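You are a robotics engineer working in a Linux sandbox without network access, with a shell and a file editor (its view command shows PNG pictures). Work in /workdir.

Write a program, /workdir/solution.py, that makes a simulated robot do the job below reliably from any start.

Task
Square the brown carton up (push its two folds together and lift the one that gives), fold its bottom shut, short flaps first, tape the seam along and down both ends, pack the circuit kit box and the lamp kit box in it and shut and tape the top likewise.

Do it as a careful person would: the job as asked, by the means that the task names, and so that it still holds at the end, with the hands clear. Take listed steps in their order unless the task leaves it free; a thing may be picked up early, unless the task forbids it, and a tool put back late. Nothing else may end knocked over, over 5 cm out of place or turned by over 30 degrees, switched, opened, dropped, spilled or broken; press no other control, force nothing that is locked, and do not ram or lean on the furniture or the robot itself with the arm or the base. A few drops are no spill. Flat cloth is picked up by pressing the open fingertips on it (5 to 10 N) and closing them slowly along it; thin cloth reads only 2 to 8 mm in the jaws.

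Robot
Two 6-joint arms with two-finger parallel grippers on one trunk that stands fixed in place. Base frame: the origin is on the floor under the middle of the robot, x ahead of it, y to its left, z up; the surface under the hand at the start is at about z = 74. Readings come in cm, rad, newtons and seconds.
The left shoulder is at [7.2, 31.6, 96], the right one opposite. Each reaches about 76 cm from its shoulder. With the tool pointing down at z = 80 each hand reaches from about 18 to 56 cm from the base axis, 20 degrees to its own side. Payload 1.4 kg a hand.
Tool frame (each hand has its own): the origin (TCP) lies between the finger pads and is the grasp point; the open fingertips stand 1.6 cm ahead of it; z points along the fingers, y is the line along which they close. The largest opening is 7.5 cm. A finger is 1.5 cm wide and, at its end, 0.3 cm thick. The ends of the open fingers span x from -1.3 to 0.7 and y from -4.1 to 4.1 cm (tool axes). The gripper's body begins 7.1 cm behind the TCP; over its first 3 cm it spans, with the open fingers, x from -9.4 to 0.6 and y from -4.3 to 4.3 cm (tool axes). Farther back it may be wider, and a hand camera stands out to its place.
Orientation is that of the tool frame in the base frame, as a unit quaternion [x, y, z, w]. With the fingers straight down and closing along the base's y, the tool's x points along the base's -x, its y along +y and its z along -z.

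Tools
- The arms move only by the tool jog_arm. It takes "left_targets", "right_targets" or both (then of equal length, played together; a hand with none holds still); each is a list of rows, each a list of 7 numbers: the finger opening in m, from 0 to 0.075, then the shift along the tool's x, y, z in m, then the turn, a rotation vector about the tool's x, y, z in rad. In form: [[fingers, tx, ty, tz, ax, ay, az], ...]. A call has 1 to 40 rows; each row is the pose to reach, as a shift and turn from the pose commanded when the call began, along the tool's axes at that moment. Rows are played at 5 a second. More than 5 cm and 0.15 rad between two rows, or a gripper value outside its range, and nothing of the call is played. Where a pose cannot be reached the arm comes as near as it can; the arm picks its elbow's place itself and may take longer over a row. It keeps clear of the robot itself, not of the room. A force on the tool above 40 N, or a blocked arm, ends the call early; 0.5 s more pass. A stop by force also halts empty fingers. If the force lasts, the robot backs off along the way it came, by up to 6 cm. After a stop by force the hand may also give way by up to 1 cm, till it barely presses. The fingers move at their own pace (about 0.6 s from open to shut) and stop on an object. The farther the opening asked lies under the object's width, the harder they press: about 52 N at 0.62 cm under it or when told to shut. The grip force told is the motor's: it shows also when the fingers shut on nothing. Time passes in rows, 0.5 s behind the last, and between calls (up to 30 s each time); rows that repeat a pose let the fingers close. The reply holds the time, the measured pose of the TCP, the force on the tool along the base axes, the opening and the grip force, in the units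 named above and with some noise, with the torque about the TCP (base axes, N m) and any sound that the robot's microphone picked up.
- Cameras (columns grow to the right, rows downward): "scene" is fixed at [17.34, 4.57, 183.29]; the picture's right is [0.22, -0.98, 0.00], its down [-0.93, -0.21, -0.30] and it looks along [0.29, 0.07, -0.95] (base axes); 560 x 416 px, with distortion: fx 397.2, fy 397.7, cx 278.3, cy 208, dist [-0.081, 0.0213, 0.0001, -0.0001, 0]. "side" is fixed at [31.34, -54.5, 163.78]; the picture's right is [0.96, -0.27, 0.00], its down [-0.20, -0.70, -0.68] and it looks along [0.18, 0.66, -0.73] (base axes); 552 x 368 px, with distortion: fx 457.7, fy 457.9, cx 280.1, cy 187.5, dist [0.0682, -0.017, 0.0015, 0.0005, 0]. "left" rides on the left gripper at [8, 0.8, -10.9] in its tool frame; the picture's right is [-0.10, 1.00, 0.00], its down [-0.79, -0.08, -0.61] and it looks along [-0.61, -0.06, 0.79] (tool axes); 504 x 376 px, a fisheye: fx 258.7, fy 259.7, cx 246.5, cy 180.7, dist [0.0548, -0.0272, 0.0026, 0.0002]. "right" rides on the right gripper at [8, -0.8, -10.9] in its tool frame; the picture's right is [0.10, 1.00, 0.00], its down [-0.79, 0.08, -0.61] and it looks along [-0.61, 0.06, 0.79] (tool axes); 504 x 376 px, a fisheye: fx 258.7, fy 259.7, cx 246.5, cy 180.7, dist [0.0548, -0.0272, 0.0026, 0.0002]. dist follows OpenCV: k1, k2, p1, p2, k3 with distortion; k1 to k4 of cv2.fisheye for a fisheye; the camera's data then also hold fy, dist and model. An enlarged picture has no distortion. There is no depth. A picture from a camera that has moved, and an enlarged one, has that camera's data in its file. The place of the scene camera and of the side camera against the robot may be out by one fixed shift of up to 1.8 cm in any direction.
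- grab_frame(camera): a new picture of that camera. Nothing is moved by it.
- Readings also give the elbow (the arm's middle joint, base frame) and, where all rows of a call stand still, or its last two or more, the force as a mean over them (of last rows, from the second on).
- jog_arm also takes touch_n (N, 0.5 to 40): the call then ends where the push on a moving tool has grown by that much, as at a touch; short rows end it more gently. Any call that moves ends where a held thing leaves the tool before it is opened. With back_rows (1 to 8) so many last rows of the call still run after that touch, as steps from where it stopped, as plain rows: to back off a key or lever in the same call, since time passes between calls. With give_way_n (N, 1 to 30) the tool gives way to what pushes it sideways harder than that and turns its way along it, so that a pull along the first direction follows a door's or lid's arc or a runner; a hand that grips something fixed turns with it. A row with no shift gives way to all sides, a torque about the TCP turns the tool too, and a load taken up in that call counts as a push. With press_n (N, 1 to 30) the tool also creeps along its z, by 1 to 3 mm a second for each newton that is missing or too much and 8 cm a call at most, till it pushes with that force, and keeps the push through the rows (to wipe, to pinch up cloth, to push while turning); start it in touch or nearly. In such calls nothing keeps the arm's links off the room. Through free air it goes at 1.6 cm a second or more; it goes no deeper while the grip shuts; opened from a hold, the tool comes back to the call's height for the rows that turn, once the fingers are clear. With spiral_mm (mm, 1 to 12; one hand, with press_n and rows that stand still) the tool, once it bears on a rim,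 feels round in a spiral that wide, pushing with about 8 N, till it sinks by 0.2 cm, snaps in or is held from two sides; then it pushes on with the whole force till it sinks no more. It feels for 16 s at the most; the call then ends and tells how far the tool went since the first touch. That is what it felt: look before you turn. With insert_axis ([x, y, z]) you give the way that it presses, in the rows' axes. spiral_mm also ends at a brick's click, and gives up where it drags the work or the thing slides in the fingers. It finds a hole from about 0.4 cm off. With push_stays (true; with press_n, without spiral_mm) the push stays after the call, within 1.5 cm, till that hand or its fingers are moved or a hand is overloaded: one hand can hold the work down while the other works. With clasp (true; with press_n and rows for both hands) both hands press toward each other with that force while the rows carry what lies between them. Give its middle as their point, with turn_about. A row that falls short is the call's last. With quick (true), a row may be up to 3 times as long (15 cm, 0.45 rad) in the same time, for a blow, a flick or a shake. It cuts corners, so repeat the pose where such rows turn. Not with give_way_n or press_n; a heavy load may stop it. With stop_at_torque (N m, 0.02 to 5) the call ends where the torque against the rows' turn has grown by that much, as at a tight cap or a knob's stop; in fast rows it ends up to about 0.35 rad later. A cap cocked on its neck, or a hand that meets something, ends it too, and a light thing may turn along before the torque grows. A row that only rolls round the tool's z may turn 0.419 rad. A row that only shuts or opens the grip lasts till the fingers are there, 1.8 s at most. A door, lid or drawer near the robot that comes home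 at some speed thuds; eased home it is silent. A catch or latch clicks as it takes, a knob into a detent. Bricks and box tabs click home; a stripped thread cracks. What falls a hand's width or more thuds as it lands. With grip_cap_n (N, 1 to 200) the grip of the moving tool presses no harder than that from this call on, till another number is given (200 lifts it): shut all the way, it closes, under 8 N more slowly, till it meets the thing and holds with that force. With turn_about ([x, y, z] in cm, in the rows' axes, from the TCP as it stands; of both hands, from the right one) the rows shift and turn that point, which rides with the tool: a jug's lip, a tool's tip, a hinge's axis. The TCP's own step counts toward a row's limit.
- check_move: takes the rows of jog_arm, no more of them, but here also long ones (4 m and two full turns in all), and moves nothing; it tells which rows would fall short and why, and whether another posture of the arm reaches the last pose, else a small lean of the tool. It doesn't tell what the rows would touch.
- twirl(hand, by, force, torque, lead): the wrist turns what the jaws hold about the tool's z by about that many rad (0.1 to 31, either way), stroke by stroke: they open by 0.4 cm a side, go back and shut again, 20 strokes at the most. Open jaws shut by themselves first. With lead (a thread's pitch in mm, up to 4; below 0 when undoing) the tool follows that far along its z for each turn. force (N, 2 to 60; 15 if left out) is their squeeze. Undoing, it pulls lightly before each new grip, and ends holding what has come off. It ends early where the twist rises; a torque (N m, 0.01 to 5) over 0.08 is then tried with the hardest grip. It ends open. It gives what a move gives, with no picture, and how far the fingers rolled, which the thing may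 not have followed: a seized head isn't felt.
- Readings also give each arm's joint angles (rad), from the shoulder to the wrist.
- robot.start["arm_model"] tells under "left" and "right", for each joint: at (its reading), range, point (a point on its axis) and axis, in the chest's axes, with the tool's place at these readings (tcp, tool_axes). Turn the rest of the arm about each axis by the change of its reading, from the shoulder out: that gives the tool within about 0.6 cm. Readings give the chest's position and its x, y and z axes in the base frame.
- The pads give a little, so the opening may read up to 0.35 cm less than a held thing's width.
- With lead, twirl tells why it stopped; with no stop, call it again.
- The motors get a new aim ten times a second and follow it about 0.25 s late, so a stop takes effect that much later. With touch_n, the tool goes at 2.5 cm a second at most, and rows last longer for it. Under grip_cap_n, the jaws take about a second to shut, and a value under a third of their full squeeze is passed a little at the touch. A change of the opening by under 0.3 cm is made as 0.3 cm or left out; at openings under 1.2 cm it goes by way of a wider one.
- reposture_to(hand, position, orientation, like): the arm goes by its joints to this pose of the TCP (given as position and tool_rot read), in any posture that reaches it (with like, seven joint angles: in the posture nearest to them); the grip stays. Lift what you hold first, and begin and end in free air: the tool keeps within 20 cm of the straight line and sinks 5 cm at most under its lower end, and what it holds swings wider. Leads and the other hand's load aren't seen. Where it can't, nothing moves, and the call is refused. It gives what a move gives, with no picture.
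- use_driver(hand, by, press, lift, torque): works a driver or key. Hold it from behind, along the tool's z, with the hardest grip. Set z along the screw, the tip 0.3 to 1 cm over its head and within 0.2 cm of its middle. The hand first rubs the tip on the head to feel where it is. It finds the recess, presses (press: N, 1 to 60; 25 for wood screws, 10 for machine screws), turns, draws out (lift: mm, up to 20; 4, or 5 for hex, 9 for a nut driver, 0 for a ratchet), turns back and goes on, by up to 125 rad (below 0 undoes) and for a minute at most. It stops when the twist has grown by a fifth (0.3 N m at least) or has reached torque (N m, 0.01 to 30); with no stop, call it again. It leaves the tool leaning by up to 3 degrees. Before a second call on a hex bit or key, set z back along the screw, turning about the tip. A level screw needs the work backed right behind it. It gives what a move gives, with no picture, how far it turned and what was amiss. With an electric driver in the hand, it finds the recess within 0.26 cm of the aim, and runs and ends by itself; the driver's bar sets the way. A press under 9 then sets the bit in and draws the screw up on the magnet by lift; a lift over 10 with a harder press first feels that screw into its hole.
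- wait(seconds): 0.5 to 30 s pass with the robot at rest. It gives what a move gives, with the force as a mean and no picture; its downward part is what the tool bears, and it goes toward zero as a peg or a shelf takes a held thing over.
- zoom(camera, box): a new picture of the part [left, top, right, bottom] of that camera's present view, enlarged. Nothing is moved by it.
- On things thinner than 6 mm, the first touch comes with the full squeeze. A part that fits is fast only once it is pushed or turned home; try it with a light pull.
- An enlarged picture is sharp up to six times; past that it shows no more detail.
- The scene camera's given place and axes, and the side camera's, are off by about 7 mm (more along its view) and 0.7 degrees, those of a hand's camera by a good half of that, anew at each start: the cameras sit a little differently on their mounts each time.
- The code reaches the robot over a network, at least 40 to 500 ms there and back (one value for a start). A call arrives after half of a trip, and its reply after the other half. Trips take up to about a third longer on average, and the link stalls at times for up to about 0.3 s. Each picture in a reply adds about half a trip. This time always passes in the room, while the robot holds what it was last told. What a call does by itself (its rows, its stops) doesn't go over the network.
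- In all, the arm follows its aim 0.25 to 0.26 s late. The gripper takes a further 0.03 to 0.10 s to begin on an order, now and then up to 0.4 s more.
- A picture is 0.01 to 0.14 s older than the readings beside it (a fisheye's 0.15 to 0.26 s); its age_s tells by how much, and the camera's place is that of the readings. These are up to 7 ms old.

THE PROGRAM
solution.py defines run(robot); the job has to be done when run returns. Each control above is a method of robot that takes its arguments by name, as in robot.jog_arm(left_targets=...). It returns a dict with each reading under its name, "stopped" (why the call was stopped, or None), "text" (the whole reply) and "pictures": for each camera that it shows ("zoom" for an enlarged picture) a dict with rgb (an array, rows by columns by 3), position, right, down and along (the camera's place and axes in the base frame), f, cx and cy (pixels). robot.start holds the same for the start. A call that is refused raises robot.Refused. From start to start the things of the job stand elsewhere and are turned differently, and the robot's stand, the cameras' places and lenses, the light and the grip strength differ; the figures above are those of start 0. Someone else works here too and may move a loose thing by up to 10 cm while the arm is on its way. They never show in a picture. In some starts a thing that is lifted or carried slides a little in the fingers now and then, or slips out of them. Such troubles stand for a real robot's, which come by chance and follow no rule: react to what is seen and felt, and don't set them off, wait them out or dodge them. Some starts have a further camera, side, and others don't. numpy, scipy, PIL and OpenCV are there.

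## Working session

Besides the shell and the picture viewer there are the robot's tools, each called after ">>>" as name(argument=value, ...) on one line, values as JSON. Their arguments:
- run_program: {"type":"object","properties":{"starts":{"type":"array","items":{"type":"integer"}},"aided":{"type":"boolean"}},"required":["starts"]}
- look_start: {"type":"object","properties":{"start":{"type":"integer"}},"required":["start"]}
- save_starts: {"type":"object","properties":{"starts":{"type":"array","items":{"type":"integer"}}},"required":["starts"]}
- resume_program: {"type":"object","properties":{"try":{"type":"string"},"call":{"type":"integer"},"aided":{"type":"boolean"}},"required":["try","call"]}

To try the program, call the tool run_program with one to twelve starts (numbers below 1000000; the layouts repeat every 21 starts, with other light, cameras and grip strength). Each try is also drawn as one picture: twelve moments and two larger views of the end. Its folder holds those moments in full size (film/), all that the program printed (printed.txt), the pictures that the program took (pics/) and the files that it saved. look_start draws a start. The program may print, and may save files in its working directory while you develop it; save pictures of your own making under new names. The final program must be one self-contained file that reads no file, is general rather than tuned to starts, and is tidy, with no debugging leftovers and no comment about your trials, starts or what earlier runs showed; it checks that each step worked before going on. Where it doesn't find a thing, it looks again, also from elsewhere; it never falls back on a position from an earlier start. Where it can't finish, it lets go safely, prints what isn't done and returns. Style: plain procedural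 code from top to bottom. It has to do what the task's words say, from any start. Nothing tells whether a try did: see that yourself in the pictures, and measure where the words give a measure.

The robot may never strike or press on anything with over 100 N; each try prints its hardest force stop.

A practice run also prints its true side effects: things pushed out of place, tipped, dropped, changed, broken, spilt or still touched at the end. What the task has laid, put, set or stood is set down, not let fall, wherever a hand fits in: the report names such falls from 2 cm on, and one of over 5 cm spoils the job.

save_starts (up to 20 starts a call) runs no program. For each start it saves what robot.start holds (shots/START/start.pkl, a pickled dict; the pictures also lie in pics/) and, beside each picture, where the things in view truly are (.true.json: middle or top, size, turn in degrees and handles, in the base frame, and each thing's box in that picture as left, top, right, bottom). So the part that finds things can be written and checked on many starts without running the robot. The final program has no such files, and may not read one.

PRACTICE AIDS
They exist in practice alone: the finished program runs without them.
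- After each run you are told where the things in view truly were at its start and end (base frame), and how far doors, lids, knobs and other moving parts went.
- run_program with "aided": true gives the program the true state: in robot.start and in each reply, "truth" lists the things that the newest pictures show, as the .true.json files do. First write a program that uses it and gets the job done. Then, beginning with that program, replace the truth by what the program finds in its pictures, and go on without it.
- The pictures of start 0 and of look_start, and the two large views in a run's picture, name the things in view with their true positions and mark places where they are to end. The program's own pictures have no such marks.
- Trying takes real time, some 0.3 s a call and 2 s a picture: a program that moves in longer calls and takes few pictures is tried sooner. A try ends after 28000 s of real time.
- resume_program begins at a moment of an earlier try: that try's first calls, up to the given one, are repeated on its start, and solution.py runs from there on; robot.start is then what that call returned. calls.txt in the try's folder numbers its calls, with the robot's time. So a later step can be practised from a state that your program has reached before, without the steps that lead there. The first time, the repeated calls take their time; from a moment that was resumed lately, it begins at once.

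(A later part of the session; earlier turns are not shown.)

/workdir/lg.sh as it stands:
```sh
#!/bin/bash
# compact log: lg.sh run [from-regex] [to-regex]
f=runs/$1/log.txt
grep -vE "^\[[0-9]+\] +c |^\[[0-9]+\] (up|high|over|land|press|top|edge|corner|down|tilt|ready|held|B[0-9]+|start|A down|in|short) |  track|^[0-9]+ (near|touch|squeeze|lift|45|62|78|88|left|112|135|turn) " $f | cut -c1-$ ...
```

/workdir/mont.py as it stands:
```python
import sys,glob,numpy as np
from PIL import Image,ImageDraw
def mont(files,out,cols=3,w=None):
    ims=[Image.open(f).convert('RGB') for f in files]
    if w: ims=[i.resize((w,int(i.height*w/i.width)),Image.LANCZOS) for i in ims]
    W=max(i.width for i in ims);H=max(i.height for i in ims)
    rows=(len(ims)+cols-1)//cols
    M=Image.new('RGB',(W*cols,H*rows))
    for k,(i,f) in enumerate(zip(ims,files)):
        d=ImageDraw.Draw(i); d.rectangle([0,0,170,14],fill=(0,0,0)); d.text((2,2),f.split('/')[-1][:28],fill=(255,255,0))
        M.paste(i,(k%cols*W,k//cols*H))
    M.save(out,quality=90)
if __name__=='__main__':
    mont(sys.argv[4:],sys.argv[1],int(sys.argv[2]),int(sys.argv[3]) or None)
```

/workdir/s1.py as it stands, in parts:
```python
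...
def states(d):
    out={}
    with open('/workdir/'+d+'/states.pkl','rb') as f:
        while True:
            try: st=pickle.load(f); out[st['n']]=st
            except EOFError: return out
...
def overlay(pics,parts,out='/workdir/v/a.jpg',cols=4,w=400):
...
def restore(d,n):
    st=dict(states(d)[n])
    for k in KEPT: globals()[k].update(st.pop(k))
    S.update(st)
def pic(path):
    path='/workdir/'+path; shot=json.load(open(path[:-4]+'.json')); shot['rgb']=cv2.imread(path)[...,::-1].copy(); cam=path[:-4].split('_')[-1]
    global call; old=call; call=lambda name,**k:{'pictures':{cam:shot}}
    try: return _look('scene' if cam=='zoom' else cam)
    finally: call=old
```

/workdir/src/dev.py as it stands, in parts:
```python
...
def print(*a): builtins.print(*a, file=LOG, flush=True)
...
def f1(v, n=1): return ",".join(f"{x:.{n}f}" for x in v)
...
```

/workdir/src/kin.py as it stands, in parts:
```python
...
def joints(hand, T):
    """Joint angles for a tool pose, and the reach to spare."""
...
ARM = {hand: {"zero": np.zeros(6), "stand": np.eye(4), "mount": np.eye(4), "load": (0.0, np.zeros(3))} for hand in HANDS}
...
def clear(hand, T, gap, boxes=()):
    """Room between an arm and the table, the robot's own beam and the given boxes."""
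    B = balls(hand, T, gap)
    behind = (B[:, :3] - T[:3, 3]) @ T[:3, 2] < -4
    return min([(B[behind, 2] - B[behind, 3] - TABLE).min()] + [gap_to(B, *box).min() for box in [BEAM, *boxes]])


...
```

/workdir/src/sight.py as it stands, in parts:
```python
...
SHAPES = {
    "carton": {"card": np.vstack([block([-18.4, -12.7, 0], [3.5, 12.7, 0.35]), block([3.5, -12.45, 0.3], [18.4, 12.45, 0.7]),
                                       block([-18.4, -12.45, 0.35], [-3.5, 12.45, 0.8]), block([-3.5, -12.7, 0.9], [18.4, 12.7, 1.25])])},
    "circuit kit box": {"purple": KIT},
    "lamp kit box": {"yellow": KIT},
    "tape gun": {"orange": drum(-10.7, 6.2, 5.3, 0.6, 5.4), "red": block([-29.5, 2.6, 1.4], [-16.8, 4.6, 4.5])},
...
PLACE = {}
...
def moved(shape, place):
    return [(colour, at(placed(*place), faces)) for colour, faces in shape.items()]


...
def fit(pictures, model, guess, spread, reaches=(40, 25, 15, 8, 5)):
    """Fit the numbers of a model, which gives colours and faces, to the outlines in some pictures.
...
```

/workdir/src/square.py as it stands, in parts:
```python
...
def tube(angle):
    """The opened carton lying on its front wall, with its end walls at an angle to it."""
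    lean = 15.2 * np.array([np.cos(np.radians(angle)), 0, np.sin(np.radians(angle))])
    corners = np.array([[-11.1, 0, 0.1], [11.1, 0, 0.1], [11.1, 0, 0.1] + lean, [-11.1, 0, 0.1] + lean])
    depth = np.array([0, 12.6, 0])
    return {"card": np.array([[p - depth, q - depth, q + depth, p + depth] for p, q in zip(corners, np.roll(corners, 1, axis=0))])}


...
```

```bash
cd /workdir && for s in 0 2 3 5; do echo "-- $s"; grep -E -A1 "^[0-9]+ (88|135) " runs/083_start$s/log.txt | grep -v "^--" | cut -c1-110; grep -E "\] end |^tube" runs/083_start$s/log.txt; grep -A1 "short L" runs/083_start$s/log.txt | grep " c " | head -3; grep -B1 -E "==== .* tape the" runs/083_start$s/log.txt | grep " c "; done; grep -rh "\] end " runs/07*/log.txt | cut -c1-70
```

```text
-- 0
67 88 L -18.42,-2.20,-0.02 R 0.94,-1.53,14.50 d 24.21 F -4,-4,4 2,-2,9
[67]  c 47.2,10.5,81.7 y-81 t0 wall 106 106 b(lrfb) 0 -0 0 0 t(lrfb) 0 -0 0 0
70 135 L -26.14,-1.83,17.61 R -6.72,-1.96,10.47 d 20.7 F 1,2,-2 9,-5,22
[70]  c 47.1,14.4,79.7 y-84 t0 wall 135 135 b(lrfb) 0 -0 1 0 t(lrfb) 4 -0 0 -1
[72] end c 47.7,8.6,81.8 y-84 t0 wall 88 88 b(lrfb) 0 -0 1 0 t(lrfb) 1 -0 0 -1
tube 48.2,9.0,-84.9,87.8 0.11,0.43,0.57,1.77 0.96
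[86]  c 42.3,6.1,86.6 y-93 t90 wall 86 86 b(lrfb) 38 35 0 -1 t(lrfb) 1 -0 1 -1
[87]  c 42.5,6.0,86.6 y-94 t90 wall 87 87 b(lrfb) 81 82 -2 -2 t(lrfb) 1 -0 0 0
[88]  c 42.5,6.0,86.6 y-94 t90 wall 87 87 b(lrfb) 120 119 -2 -2 t(lrfb) 1 -0 0 0
[116]  c 44.4,-10.2,86.6 y-175 t90 wall 88 88 b(lrfb) 88 88 43 52 t(lrfb) 1 -0 2 1
[399]  c 45.0,-13.8,79.2 y7 t90 wall 90 90 b(lrfb) 90 90 90 90 t(lrfb) 87 87 41 50
-- 2
67 88 L -18.51,-1.81,0.09 R 1.12,-2.00,14.72 d 24.48 F -2,-6,4 3,1,8
[67]  c 49.2,4.8,81.8 y-115 t1 wall 104 104 b(lrfb) 0 -0 0 0 t(lrfb) 0 - 0 0
70 135 L -27.17,-0.36,17.65 R -6.25,-2.63,10.47 d 22.24 F -4,6,0 10,-4,24
[70]  c 50.6,8.0,79.7 y-115 t0 wall 135 135 b(lrfb) 0 -0 0 0 t(lrfb) 0 - 0 0
[72] end c 48.4,2.7,81.8 y-115 t0 wall 86 86 b(lrfb) 0 -0 0 0 t(lrfb) 0 - 0 0
tube 48.6,3.2,-114.8,86.4 0.22,0.46,0.65,2.04 0.95
[86]  c 43.4,2.6,86.6 y-93 t90 wall 84 84 b(lrfb) 34 33 -1 -1 t(lrfb) 0 -0 1 0
[87]  c 43.6,2.3,86.6 y-93 t90 wall 87 87 b(lrfb) 82 82 -2 -2 t(lrfb) 0 -0 -0 2
[88]  c 43.6,2.3,86.6 y-93 t90 wall 87 87 b(lrfb) 121 117 -2 -2 t(lrfb) 0 -0 0 1
[117]  c 43.1,-10.4,86.6 y-172 t90 wall 89 89 b(lrfb) 88 88 45 52 t(lrfb) 0 -0 2 1
[289]  c 43.5,-11.5,79.2 y12 t90 wall 89 89 b(lrfb) 90 90 90 90 t(lrfb) 87 88 40 51
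-- 3
83 88 L -18.56,-2.06,0.10 R 0.91,-1.79,14.52 d 24.23 F -5,-4,5 2,-2,10
[83]  c 46.8,10.4,81.8 y-87 t1 wall 106 106 b(lrfb) 0 -0 0 0 t(lrfb) 0 -0 0 0
86 135 L -26.08,-1.90,17.72 R -6.37,-2.51,10.49 d 21.01 F 0,2,-3 9,-6,24
[86]  c 46.6,13.8,79.7 y-86 t0 wall 135 135 b(lrfb) 0 -0 0 0 t(lrfb) 0 -0 0 0
[88] end c 46.9,8.2,81.8 y-87 t0 wall 88 88 b(lrfb) 0 -0 0 0 t(lrfb) 0 -0 0 0
tube 47.1,8.4,-87.3,89.2 0.09,0.90,0.55,3.44 1.0
[102]  c 42.3,6.2,86.6 y-94 t90 wall 86 86 b(lrfb) 39 37 0 -1 t(lrfb) 0 -0 1 0
[103]  c 42.4,6.0,86.6 y-94 t90 wall 87 87 b(lrfb) 80 82 -2 -2 t(lrfb) 0 -0 1 1
[104]  c 42.4,6.0,86.6 y-94 t90 wall 87 87 b(lrfb) 121 122 -2 -2 t(lrfb) 0 -0 1 1
[133]  c 42.3,-11.0,86.6 y-173 t90 wall 88 88 b(lrfb) 88 88 48 53 t(lrfb) 0 -0 2 1
[304]  c 42.1,-11.9,79.2 y17 t90 wall 89 89 b(lrfb) 90 90 90 90 t(lrfb) 87 88 44 51
-- 5
81 88 L -18.50,-2.02,0.02 R 1.46,-1.60,14.60 d 24.72 F -7,3,3 2,-3,12
[81]  c 49.2,2.2,81.8 y-97 t0 wall 102 102 b(lrfb) 0 0 0 0 t(lrfb) 0 -0 0 0
84 135 L -26.19,-1.88,17.68 R -6.55,-2.66,10.34 d 20.98 F -0,1,-3 6,-4,25
[84]  c 49.6,5.9,79.7 y-97 t0 wall 135 135 b(lrfb) 0 0 0 0 t(lrfb) 0 -0 0 0
[86] end c 48.9,0.2,81.8 y-97 t0 wall 87 87 b(lrfb) 0 0 0 0 t(lrfb) 0 -0 0 0
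tube 49.2,0.6,-97.8,88.4 0.11,0.11,0.52,0.64 0.88
[101]  c 43.1,-0.4,86.6 y-95 t90 wall 86 86 b(lrfb) 36 32 0 -1 t(lrfb) 0 -0 1 0
[102]  c 43.3,-0.3,86.6 y-95 t90 wall 87 87 b(lrfb) 80 81 -2 -2 t(lrfb) 0 -0 -0 1
[103]  c 43.5,0.1,86.6 y-95 t90 wall 87 87 b(lrfb) 120 117 -2 -2 t(lrfb) 0 -0 -0 2
[132]  c 42.8,-11.2,86.6 y-175 t90 wall 89 89 b(lrfb) 87 88 43 52 t(lrfb) 0 -0 2 0
[86] end c 48.0,2.0,74.7 y-88 t0 wall 2 2 b(lrfb) 0 0 0 0 t(lrfb) 0 - 
[79] end c 48.8,2.6,81.8 y-108 t0 wall 86 86 b(lrfb) 0 0 0 0 t(lrfb) 0
[80] end c 47.7,3.0,81.8 y-112 t0 wall 86 86 b(lrfb) 0 0 0 0 t(lrfb) 0
```

```bash
cd /workdir && echo "--- 3"; ./lg.sh 083_start3 | sed -n '/pack the kit/,/fold the top/p'; grep -E "\] (over|in|let go) " runs/083_start3/log.txt; echo "--- 5"; ./lg.sh 083_start5 | sed -n '/pack the kit/,$p' | cut -c1-110 | head -60; grep -i -E "lamp|broke" runs/083_start3/printed.txt | head
```

```text
--- 3
==== [200] pack the kit boxes
flaps 42.6,-10.5,-169.0,0.2,-1.2 0.09,0.10,0.57,1.07,6.67 0.83
fold at 38.0,-6.0,-95.0 margin 12.0
slide (-1, 60) margin 12
flaps 38.3,-5.8,-94.5,-1.7,3.8 0.12,0.07,0.71,1.39,2.68 0.93
pack circuit kit box left 78 margin 12 [('l', 78, 12), ('l', 68, 12), ('r', 88, 12), ('r', 78, 12), ('r', 68, 12)]
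  confirm circuit kit box -0.23,0.37,-0.10
[236] gripped L 49.4,51.0,77.8 e0.0,-0.0,-0.1/0 F-1,1,1 g4.6 
[244] let go L 41.8,-8.5,78.3 e0.2,-0.0,-0.1/1 F2,-2,4 g6.2 
flaps 38.9,-5.6,-96.4,-1.4,3.9 0.17,0.08,0.70,1.57,3.49 0.93
  inside circuit kit box 270 -6.5,9.0,1.0,5.5
flaps 38.9,-5.6,-96.2,-1.5,3.8 0.12,0.08,0.63,1.36,3.40 0.93
pack lamp kit box left 68 margin 12 [('l', 78, 11), ('l', 68, 12), ('r', 88, 12), ('r', 78, 12), ('r', 68, 12)]
  locate ['yellow'] 0.05,0.03,0.53 0.58
  confirm lamp kit box -0.04,0.10,-1.57
[256] gripped L 54.2,38.0,77.8 e0.1,-0.1,-0.1/1 F-8,-1,0 g4.2 
[264] let go L 35.8,-9.5,78.4 e0.1,-0.2,0.1/0 F-7,6,10 g6.1 
flaps 38.7,-5.7,-95.3,-1.8,3.8 0.16,0.08,0.76,1.64,3.01 0.95
  inside lamp kit box 291 -7.0,8.2,-4.5,0.0
fold at 38.7,-5.7,-95.3 margin 12.0
==== [268] fold the top shut
[159] over roller true -10.9,0.1,2.9 l28 read -10.4,-0.3,2.8 l28 F-9,2,-1 dc0.2,-0.1 z86.6 y-173 
[238] over L 39.9,-8.2,97.6 e-0.1,0.1,-0.4/1 F6,-10,1 g4.6 
[239] in L 39.2,-8.4,91.0 e0.6,-0.2,0.7/2 F-7,8,-5 g4.6 
[240] in L 38.4,-8.1,85.2 e-0.1,0.1,-0.1/1 F-7,7,-3 g4.6 
[241] in L 39.4,-8.3,81.3 e-0.2,0.0,0.0/1 F1,-2,-2 g4.6 
[242] in L 41.6,-8.4,79.0 e-0.0,0.0,0.1/1 F-0,-0,-0 g4.6 
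[244] let go L 41.8,-8.5,78.3 e0.2,-0.0,-0.1/1 F2,-2,4 g6.2 
[258] over L 40.3,-9.7,97.7 e-0.1,0.1,-0.3/0 F7,-8,1 g4.2 
[259] in L 38.0,-9.8,90.9 e0.5,-0.3,0.6/2 F-3,4,-2 g4.2 
[260] in L 36.0,-9.0,86.3 e0.1,0.3,0.0/0 F-7,8,-4 g4.2 
[261] in L 35.5,-9.3,82.4 e-0.2,0.0,0.1/1 F0,-1,0 g4.2 
[262] in L 35.4,-9.0,79.0 e-0.3,0.3,0.2/1 F0,1,5 g4.2 
[264] let go L 35.8,-9.5,78.4 e0.1,-0.2,0.1/0 F-7,6,10 g6.1 
[328] over roller true -10.4,0.2,2.8 l28 read -10.3,0.2,2.6 l27 F-9,2,-2 dc-0.1,0.3 z79.2 y17 
--- 5
==== [203] pack the kit boxes
flaps 44.8,-11.3,-172.4,-0.1,-2.0 0.11,0.13,0.49,1.23,1.24 0.96
fold at 38.0,-6.0,-95.0 margin 12.0
slide (-1, 60) margin 12
flaps 38.4,-6.2,-95.6,-1.8,-0.4 0.10,0.09,0.59,1.16,4.79 0.83
pack circuit kit box left 68 margin 12 [('l', 78, 11), ('l', 68, 12), ('r', 88, 12), ('r', 78, 12), ('r', 68, 
  confirm circuit kit box -0.12,0.08,0.38
[238] gripped L 44.0,29.1,77.8 e0.0,0.1,-0.1/1 F-5,0,3 g4.7 
[246] let go L 41.8,-10.5,78.3 e0.2,0.0,-0.1/1 F-1,0,4 g6.2 
flaps 39.2,-6.3,-96.2,-1.8,-0.6 0.10,0.09,0.54,1.15,6.20 0.82
  inside circuit kit box 288 -6.5,9.0,1.0,6.0
flaps 39.2,-6.4,-96.1,-1.7,-0.6 0.10,0.09,0.58,1.16,4.55 0.81
pack lamp kit box left 68 margin 8 [('l', 78, 8), ('l', 68, 12), ('r', 88, 12), ('r', 78, 12), ('r', 68, 12)]
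  locate ['yellow'] 0.05,0.04,0.50 0.42
  confirm lamp kit box None
flaps 39.2,-6.4,-96.1,-1.8,-0.6 0.10,0.09,0.57,1.16,4.54 0.81
pack lamp kit box left 68 margin 8 [('l', 78, 8), ('l', 68, 12), ('r', 88, 12), ('r', 78, 12), ('r', 68, 12)]
  locate ['yellow'] 0.05,0.04,0.51 0.43
  confirm lamp kit box None
flaps 39.2,-6.4,-96.1,-1.8,-0.6 0.10,0.09,0.57,1.16,4.55 0.81
pack lamp kit box left 68 margin 8 [('l', 78, 8), ('l', 68, 12), ('r', 88, 12), ('r', 78, 12), ('r', 68, 12)]
  locate ['yellow'] 0.05,0.04,0.50 0.42
  confirm lamp kit box None
flaps 39.2,-6.4,-96.1,-1.7,-0.6 0.10,0.09,0.57,1.16,4.54 0.8
pack lamp kit box left 68 margin 8 [('l', 78, 8), ('l', 68, 12), ('r', 88, 12), ('r', 78, 12), ('r', 68, 12)]
  locate ['yellow'] 0.05,0.04,0.51 0.4
  confirm lamp kit box None
flaps 39.2,-6.4,-96.1,-1.8,-0.7 0.10,0.09,0.57,1.16,4.53 0.81
pack lamp kit box left 68 margin 8 [('l', 78, 8), ('l', 68, 12), ('r', 88, 12), ('r', 78, 12), ('r', 68, 12)]
  locate ['yellow'] 0.05,0.04,0.52 0.42
  confirm lamp kit box None
flaps 39.2,-6.4,-96.1,-1.7,-0.7 0.10,0.09,0.58,1.16,4.54 0.81
pack lamp kit box left 68 margin 8 [('l', 78, 8), ('l', 68, 12), ('r', 88, 12), ('r', 78, 12), ('r', 68, 12)]
  locate ['yellow'] 0.05,0.04,0.53 0.42
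  confirm lamp kit box None
flaps 39.2,-6.4,-96.1,-1.7,-0.6 0.10,0.09,0.58,1.17,4.53 0.81
pack lamp kit box left 68 margin 8 [('l', 78, 8), ('l', 68, 12), ('r', 88, 12), ('r', 78, 12), ('r', 68, 12)]
  locate ['yellow'] 0.05,0.04,0.54 0.43
  confirm lamp kit box None
flaps 39.2,-6.4,-96.1,-1.7,-0.6 0.10,0.09,0.57,1.16,4.54 0.81
pack lamp kit box left 68 margin 8 [('l', 78, 8), ('l', 68, 12), ('r', 88, 12), ('r', 78, 12), ('r', 68, 12)]
  locate ['yellow'] 0.05,0.04,0.53 0.41
  confirm lamp kit box None
flaps 39.2,-6.4,-96.1,-1.8,-0.4 0.10,0.09,0.57,1.17,4.53 0.81
pack lamp kit box left 68 margin 8 [('l', 78, 8), ('l', 68, 12), ('r', 88, 12), ('r', 78, 12), ('r', 68, 12)]
  locate ['yellow'] 0.05,0.04,0.53 0.4
  confirm lamp kit box None
flaps 39.2,-6.4,-96.1,-1.7,-0.6 0.10,0.09,0.57,1.16,4.54 0.81
pack lamp kit box left 68 margin 8 [('l', 78, 8), ('l', 68, 12), ('r', 88, 12), ('r', 78, 12), ('r', 68, 12)]
  locate ['yellow'] 0.05,0.04,0.53 0.39
  confirm lamp kit box None
flaps 39.2,-6.4,-96.1,-1.7,-0.6 0.10,0.09,0.57,1.16,4.53 0.81
pack lamp kit box left 68 margin 8 [('l', 78, 8), ('l', 68, 12), ('r', 88, 12), ('r', 78, 12), ('r', 68, 12)]
  locate ['yellow'] 0.05,0.04,0.52 0.4
  confirm lamp kit box None
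Stopped: the kit boxes could not be packed. Not done: pack the kit boxes, fold the top shut, tape the top.
```

```bash
cd /workdir && cat s1.py; ls runs/083_start5/pics | sed -n '60,75p' | tr '\n' ' '; grep -n "grab_frame" runs/083_start5/calls.txt | tail -12 | head -3 | cut -c1-120; ls runs/083_start5/pics | wc -l
```

```text
import os
_src=''.join(open('/workdir/src/'+f).read() for f in open('/workdir/src/ORDER').read().split()); os.chdir('/tmp'); exec(_src)
import builtins; print=builtins.print
def states(d):
    out={}
    with open('/workdir/'+d+'/states.pkl','rb') as f:
        while True:
            try: st=pickle.load(f); out[st['n']]=st
            except EOFError: return out
def rechroma(pics):
    for p in pics:
        logs=np.log(cv2.GaussianBlur(p["rgb"].astype(np.float32), (0, 0), 1.0) + 4); p['chroma']=logs[..., ::2] - logs[..., 1:2]
def overlay(pics,parts,out='/workdir/v/a.jpg',cols=4,w=400):
    ims=[]
    for p in pics:
        im=np.clip(p['rgb'][...,::-1]*1.3,0,255).astype(np.uint8).copy()
        for c,f in parts:
            i,n,o,_=outline(p,c,f,10); xy=project(p,dots(f))[i]
            for a,b,d in zip(xy,n,o): cv2.line(im,tuple(a.astype(int)),tuple((a+b*d*4).astype(int)),(255,0,0),2); cv2.circle(im,tuple(a.astype(int)),2,(255,255,255),-1)
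        ims.append(cv2.resize(im,(w,w*3//4),interpolation=cv2.INTER_AREA))
    ims+= [ims[0]*0]*(-len(ims)%cols)
    cv2.imwrite(out,np.vstack([np.hstack(ims[i:i+cols]) for i in range(0,len(ims),cols)]))
def true_places(truth):
    c=truth['brown carton']; y=np.radians(c['yaw']); g=truth['red tape gun']
    return np.array([[c['centre'][0]+7.5*np.cos(y),c['centre'][1]+7.5*np.sin(y),c['yaw']]]+[(*truth[n]['centre'][:2],truth[n]['yaw']) for n in ('circuit kit box','lamp kit box')]+[[*at(placed(*g['centre'][:2],g['yaw']),[14.15,-5.2,0])[:2],g['yaw']]])
import json,glob
def restore(d,n):
    st=dict(states(d)[n])
    for k in KEPT: globals()[k].update(st.pop(k))
    S.update(st)
def pic(path):
    path='/workdir/'+path; shot=json.load(open(path[:-4]+'.json')); shot['rgb']=cv2.imread(path)[...,::-1].copy(); cam=path[:-4].split('_')[-1]
    global call; old=call; call=lambda name,**k:{'pictures':{cam:shot}}
    try: return _look('scene' if cam=='zoom' else cam)
    finally: call=old
044_right.png 047_zoom.json 047_zoom.png 048_zoom.json 048_zoom.png 049_zoom.json 049_zoom.png 050_zoom.json 050_zoom.png 052_zoom.json 052_zoom.png 055_left.json 055_left.png 056_zoom.json 056_zoom.png 070_zoom.json 234:234 528.5 s grab_frame
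254:254 576.8 s grab_frame
259:259 582.5 s grab_frame
232
```

```bash
cd /workdir && cat > t1.py <<'E'
exec(open('/workdir/s1.py').read())
import glob
ps=[]
for d,n,name in (('runs/083_start5',254,'lamp kit box'),('runs/083_start0',332,'circuit kit box'),('runs/083_start0',208,'tape gun')):
    L=[int(l.split()[0]) for l in open('/workdir/'+d+'/calls.txt') if 'grab_frame' in l]
    n=min(L,key=lambda k:abs(k-n))
    restore(d,n); S['scene']=states(d)[n]['scene']
    fs=sorted(glob.glob(f'/workdir/{d}/pics/{n:03d}_*.png')+glob.glob(f'/workdir/{d}/pics/{n+1:03d}_*.png'))
    P=[pic(f[9:]) for f in fs]
    for sub in (P,P[:1],P[1:]):
        v,dd,sh=fit(sub,lambda v:moved(SHAPES[name],v),PLACE[name],[5,5,15]); print(name,len(sub),v-PLACE[name],dd,sh)
    v,dd,sh=fit(P,lambda v:moved(SHAPES[name],v),PLACE[name],[5,5,15])
    overlay(P,moved(SHAPES[name],v),out=f'/workdir/v/o{len(ps)}.jpg',cols=2,w=600); ps.append(1)
E
python3 t1.py; python3 mont.py v/a.jpg 1 1100 v/o0.jpg v/o1.jpg v/o2.jpg
```

```text
Traceback (most recent call last):
  File "/workdir/t1.py", line 11, in <module>
    v,dd,sh=fit(sub,lambda v:moved(SHAPES[name],v),PLACE[name],[5,5,15]); print(name,len(sub),v-PLACE[name],dd,sh)
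            ~~~^^^^^^^^^^^^^^^^^^^^^^^^^^^^^^^^^^^^^^^^^^^^^^^^^^^^^^^^^
  File "<string>", line 558, in fit
ValueError: need at least one array to concatenate
Traceback (most recent call last):
  File "/workdir/mont.py", line 14, in <module>
    mont(sys.argv[4:],sys.argv[1],int(sys.argv[2]),int(sys.argv[3]) or None)
    ~~~~^^^^^^^^^^^^^^^^^^^^^^^^^^^^^^^^^^^^^^^^^^^^^^^^^^^^^^^^^^^^^^^^^^^^
  File "/workdir/mont.py", line 4, in mont
    ims=[Image.open(f).convert('RGB') for f in files]
         ~~~~~~~~~~^^^
FileNotFoundError: [Errno 2] No such file or directory: 'v/o0.jpg'
```

View /workdir/v/a.jpg

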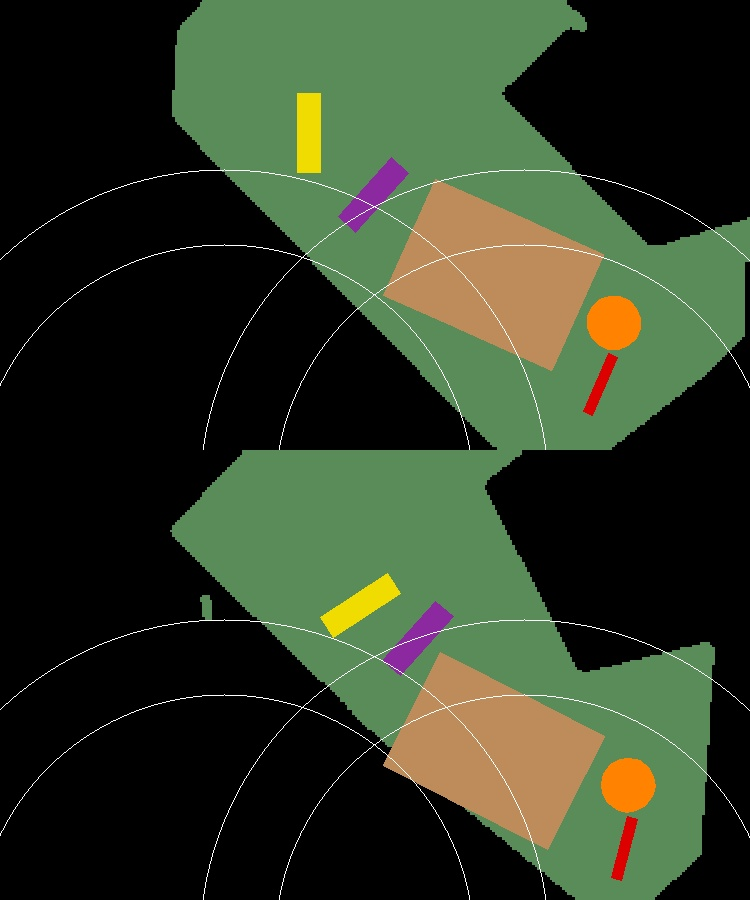

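```bash
cd /workdir && ls runs/083_start5/pics/*left.png | tail -12 | xargs -n1 basename | tr '\n' ' '; echo; grep grab_frame runs/083_start5/calls.txt | tail -12 | cut -d' ' -f1 | tr '\n' ' '
```

```text
276_left.png 298_left.png 303_left.png 309_left.png 314_left.png 319_left.png 324_left.png 329_left.png 334_left.png 340_left.png 345_left.png 350_left.png 
234 254 259 264 269 274 279 284 289 294 299 304 
```

```bash
cd /workdir && cat >> s1.py <<'E'
def pics_of(d):
    L=[int(l.split()[0]) for l in open('/workdir/'+d+'/calls.txt') if 'grab_frame' in l or 'zoom' in l]
    fs=[f[9:] for f in sorted(glob.glob(f'/workdir/{d}/pics/*.png'),key=lambda f:int(f.split('/')[-1].split('_')[0])) if not f.split('/')[-1].startswith('000')]
    return dict(zip(L[::-1],fs[::-1]))
E
cat > t1.py <<'E'
exec(open('/workdir/s1.py').read())
ps=[]
for d,n,name in (('runs/083_start5',254,'lamp kit box'),('runs/083_start0',334,'circuit kit box'),('runs/083_start0',206,'tape gun')):
    L=[int(l.split()[0]) for l in open('/workdir/'+d+'/calls.txt') if 'grab_frame' in l]
    n=min(L,key=lambda k:abs(k-n)); M=pics_of(d)
    restore(d,n)
    P=[pic(M[n]),pic(M[n+1])]; print(n,M[n],M[n+1])
    for sub in (P,P[:1],P[1:]):
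        v,dd,sh=fit(sub,lambda v:moved(SHAPES[name],v),PLACE[name],[5,5,15]); print(name,len(sub),v-PLACE[name],dd,sh)
    v,dd,sh=fit(P,lambda v:moved(SHAPES[name],v),PLACE[name],[5,5,15])
    overlay(P,moved(SHAPES[name],v),out=f'/workdir/v/o{len(ps)}.jpg',cols=2,w=600); ps.append(1)
E
python3 t1.py; python3 mont.py v/a.jpg 1 900 v/o0.jpg v/o1.jpg v/o2.jpg
```

```text
254 runs/083_start5/pics/298_left.png runs/083_start5/pics/299_zoom.png
lamp kit box 2 [0.37 0.47 0.16] [0.05 0.04 0.5 ] 0.42424242424242425
lamp kit box 1 [0.72 0.22 0.12] [0.08 0.07 0.49] 0.8181818181818182
lamp kit box 1 [-0.03  0.   -0.01] [0.06 0.06 0.77] 1.0
336 runs/083_start0/pics/386_left.png runs/083_start0/pics/387_zoom.png
circuit kit box 2 [-0.59  0.59  0.17] [0.06 0.05 0.74] 0.4782608695652174
circuit kit box 1 [-0.58  0.6  -0.3 ] [0.06 0.05 0.73] 1.0
circuit kit box 1 [-0.01  0.    0.1 ] [0.09 0.07 1.14] 1.0
206 runs/083_start0/pics/247_right.png runs/083_start0/pics/248_zoom.png
tape gun 2 [-0.08  0.31  1.28] [0.08 0.19 0.4 ] 0.4
tape gun 1 [ 0.1  -0.5  -0.34] [0.09 0.2  0.45] 0.7142857142857143
tape gun 1 [-0.03  0.08  0.17] [0.1  0.19 0.43] 0.8181818181818182
```

View /workdir/v/a.jpg

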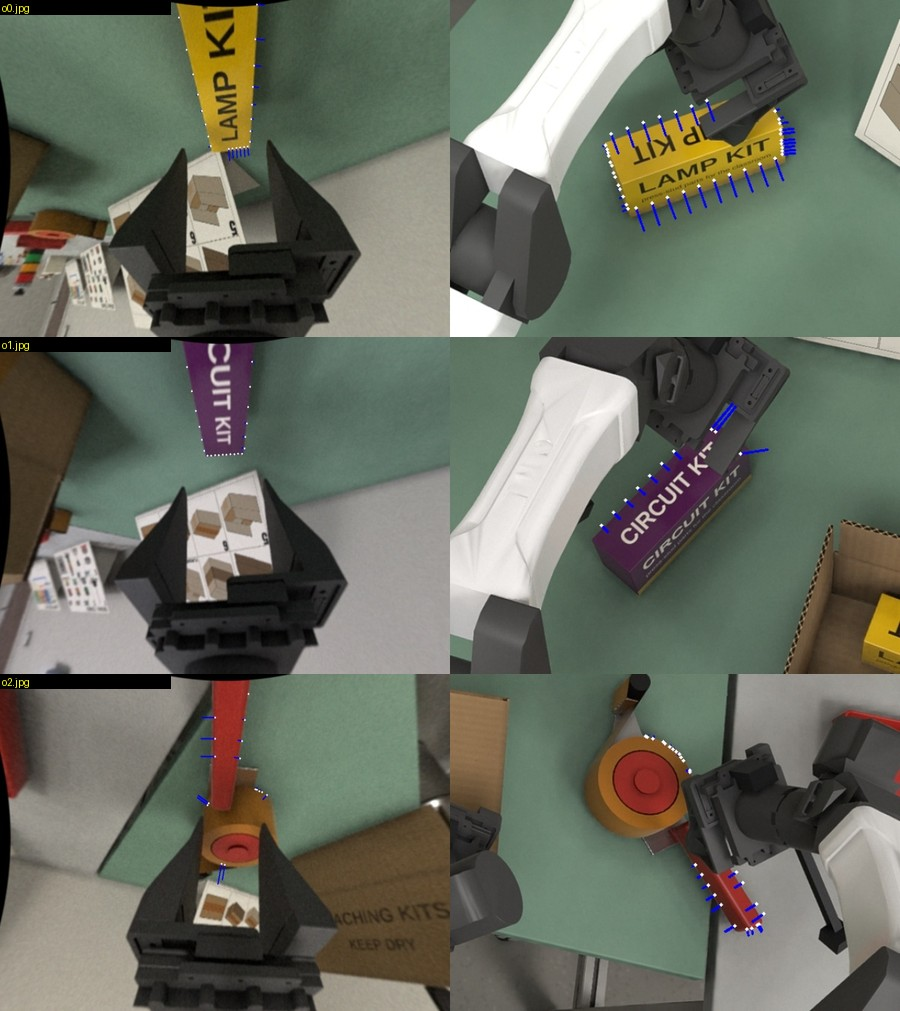

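```bash
cd /workdir && cat > t1.py <<'E'
exec(open('/workdir/s1.py').read())
for d,ns in (('runs/083_start1',range(79,87)),('runs/083_start0',range(66,72))):
  St=states(d)
  for n in ns:
    restore(d,n); a=ARM['right']
    qs=joints('right',a['sent'])[0]
    print(n,'q',f1(np.degrees(a['q']),0),'sent-q',f1(np.degrees(qs-a['q']),0),'lead',f1(np.degrees(a['lead']),0),'trim',f1(np.degrees(a['trim']),0),'spare',round(joints('right',a['sent'])[1],1),'clear',round(clear('right',a['sent'],7.5),1))
E
python3 t1.py; sed -n 80,84p runs/083_start1/calls.txt | cut -c1-200
```

```text
79 q 4,39,74,45,18,-6 sent-q 1,1,1,4,8,4 lead 1,0,0,2,5,2 trim 0,-0,-0,2,2,1 spare 7.1 clear 16.8
80 q 9,36,75,45,20,1 sent-q 0,1,0,3,2,1 lead 1,0,0,1,3,1 trim 0,-0,-0,2,2,1 spare 7.3 clear 18.3
81 q 13,36,76,44,22,5 sent-q 0,1,1,6,-3,1 lead 0,1,1,4,2,1 trim 0,-0,-0,2,2,1 spare 7.6 clear 17.5
82 q 14,36,77,48,18,6 sent-q 0,0,0,0,-1,-0 lead 0,1,1,4,2,1 trim 0,0,0,0,0,0 spare 7.7 clear 17.4
83 q 20,37,78,44,14,11 sent-q 0,0,1,-1,-0,1 lead 0,1,1,2,2,1 trim 0,0,0,0,0,0 spare 8.1 clear 16.8
84 q 26,39,81,37,11,16 sent-q 0,1,0,-1,0,1 lead 0,1,1,2,3,1 trim 0,0,0,0,0,0 spare 8.8 clear 13.5
85 q 11,36,72,49,15,3 sent-q -0,-0,-0,1,1,-1 lead 0,0,0,0,0,0 trim 0,0,0,0,0,0 spare 6.5 clear 20.9
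86 q 7,37,58,61,16,-1 sent-q -0,0,-0,2,1,-1 lead 0,0,0,0,0,0 trim 0,0,0,0,0,0 spare 3.7 clear 24.7
66 q 34,32,82,31,5,36 sent-q 0,0,1,2,1,1 lead 0,0,0,-1,3,1 trim 0,-0,0,-1,3,1 spare 9.0 clear 17.0
67 q 36,36,77,33,5,38 sent-q 0,0,1,5,-1,1 lead 0,1,1,2,3,1 trim 0,-0,0,-1,3,1 spare 7.9 clear 15.7
68 q 38,37,75,34,4,40 sent-q -0,1,1,6,-3,-1 lead 0,1,1,2,3,1 trim 0,0,0,0,0,0 spare 7.4 clear 15.7
69 q 43,45,65,40,-1,43 sent-q 0,0,0,2,-1,1 lead 0,1,1,1,3,1 trim 0,0,0,0,0,0 spare 5.1 clear 15.1
70 q 47,53,53,43,-7,44 sent-q 0,2,0,-0,3,3 lead 0,1,1,0,3,1 trim 0,0,0,0,0,0 spare 3.1 clear 13.6
71 q 35,34,75,41,-1,36 sent-q 0,-0,0,-0,0,-0 lead 0,0,0,0,0,0 trim 0,0,0,0,0,0 spare 7.2 clear 18.1
80 142.6 s jog_arm
81 144.7 s jog_arm
82 147.3 s jog_arm
83 149.9 s jog_arm
84 152.5 s jog_arm
```

```bash
cd /workdir && cat > t1.py <<'E'
exec(open('/workdir/s1.py').read())
for d,ns in (('runs/083_start4',range(70,86)),('runs/083_start1',range(82,92)),('runs/083_start0',range(68,78))):
  St=states(d); T={int(l.split()[0]):l.split()[1] for l in open('/workdir/'+d+'/calls.txt')}
  print(d,[(n,T[n],St[n]['truth']['brown carton right wall']['now']) for n in ns])
E
python3 t1.py
```

```text
runs/083_start4 [(70, '114.9', 105.7), (71, '117.4', 123.8), (72, '120.0', 135.1), (73, '126.0', 126.5), (74, '127.0', 126.4), (75, '131.4', 126.1), (76, '131.4', 126.1), (77, '131.5', 126.1), (78, '131.7', 126.1), (79, '131.9', 126.1), (80, '136.4', 126.1), (81, '136.5', 126.1), (82, '136.8', 126.1), (83, '137.1', 126.1), (84, '142.9', 52.6), (85, '143.0', 52.6)]
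runs/083_start1 [(82, '147.3', 98.7), (83, '149.9', 111.4), (84, '152.5', 135.0), (85, '158.6', 80.7), (86, '159.6', 80.7), (87, '164.1', 80.7), (88, '164.2', 80.7), (89, '171.0', 80.7), (90, '172.8', 80.5), (91, '175.4', 80.4)]
runs/083_start0 [(68, '135.9', 110.7), (69, '138.8', 125.4), (70, '141.8', 135.0), (71, '148.1', 87.9), (72, '149.4', 87.5), (73, '154.2', 87.5), (74, '154.6', 87.5), (75, '161.7', 87.5), (76, '163.9', 87.4), (77, '166.8', 86.5)]
```

```bash
cd /workdir && cat > t1.py <<'E'
exec(open('/workdir/s1.py').read())
d='runs/083_start4'; M=pics_of(d); St=states(d)
for n in range(70,84): restore(d,n); print(n, f1(ARM['left']['pose'][:3,3]), f1(ARM['left']['force'],0), 'seen' , 'brown carton right wall' in St[n]['seen'], M.get(n))
os.chdir('/workdir'); os.system('python3 mont.py v/a.jpg 3 420 '+' '.join(M[n] for n in sorted(M) if 76<=n<=84))
E
python3 t1.py; ls runs/083_start4/film
```

```text
70 55.6,17.7,88.5 -2,0,1 seen True None
71 55.1,18.1,88.2 -6,0,-1 seen True None
72 54.1,17.7,88.2 8,1,-1 seen True None
73 54.1,17.6,88.3 6,0,-1 seen True None
74 54.1,17.6,88.3 5,0,-0 seen True None
75 54.1,17.6,88.3 3,0,0 seen True None
76 54.1,17.6,88.3 3,0,0 seen True runs/083_start4/pics/095_zoom.png
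77 54.1,17.6,88.3 3,0,0 seen True runs/083_start4/pics/096_zoom.png
78 54.1,17.6,88.3 3,0,0 seen True runs/083_start4/pics/097_zoom.png
79 54.1,17.6,88.3 3,0,0 seen True runs/083_start4/pics/098_zoom.png
80 24.1,47.8,99.0 3,4,2 seen True None
81 24.1,47.8,99.0 3,4,2 seen False runs/083_start4/pics/101_zoom.png
82 24.1,47.8,99.0 3,4,2 seen False runs/083_start4/pics/102_zoom.png
83 24.1,47.8,99.0 3,4,2 seen False runs/083_start4/pics/103_zoom.png
00_0s.png
01_18s.png
02_29s.png
03_49s.png
04_65s.png
05_76s.png
06_89s.png
07_101s.png
08_113s.png
09_136s.png
10_162s.png
11_177s.png
```

View /workdir/v/a.jpg

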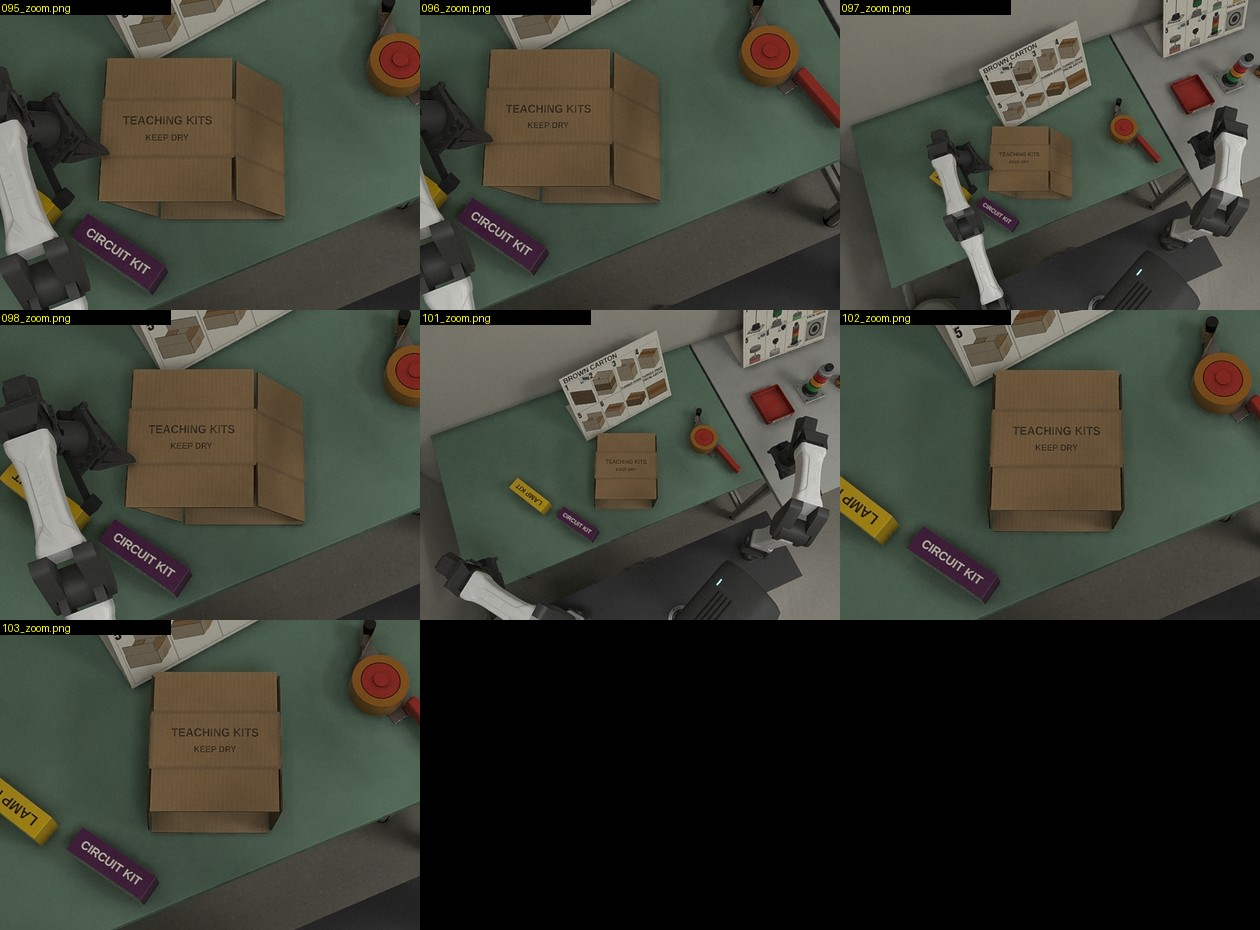

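```bash
cd /workdir && cat > t1.py <<'E'
exec(open('/workdir/s1.py').read())
d='runs/083_start4'; M=pics_of(d); restore(d,76)
for n in (76,82,83):
  p=pic(M[n])
  for a0 in (60,90,120):
    print(n,a0,*fit([p], lambda v: moved(tube(v[3]), v[:3]), [*PLACE["carton"], a0], [3, 3, 10, 30]))
E
python3 t1.py; grep -h "wall" runs/02[0-3]*/log.txt | cut -c1-60 | awk '{for(i=1;i<=NF;i++) if($i=="wall") printf "%s ", $(i+1)}'
```

```text
76 60 [  48.41   -7.71 -111.65   65.52] [ 1.05  2.61  1.68 10.38] 0.13793103448275862
76 90 [  48.29   -8.01 -111.73   90.  ] [ 1.12  2.79  1.68 30.  ] 0.14
76 120 [  50.7    -2.19 -112.45  126.81] [0.1  0.12 0.48 1.04] 1.0
82 60 [  48.26   -7.99 -111.71   91.23] [1.1  2.8  1.41 7.12] 0.22033898305084745
82 90 [  49.87   -4.2  -112.36   96.4 ] [0.13 0.13 0.57 0.67] 0.9111111111111111
82 120 [  49.88   -4.2  -112.38   96.41] [0.13 0.13 0.57 0.67] 0.8936170212765957
83 60 [  48.3    -8.01 -112.32   57.13] [ 1.12  2.79  1.64 29.82] 0.27450980392156865
83 90 [  49.85   -4.18 -112.26   96.43] [0.13 0.13 0.55 0.65] 0.9
83 120 [  49.83   -4.18 -112.19   96.46] [0.12 0.13 0.55 0.65] 0.8958333333333334
106 106 121 135 135 135 135 132 114 91 91 91 91 91 88 63 59 46 27 48 91 91 91 91 91 91 91 91 91 91 91 91 91 91 91 91 90 88 88 88 88 88 88 86 87 87 88 88 88 88 88 
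```

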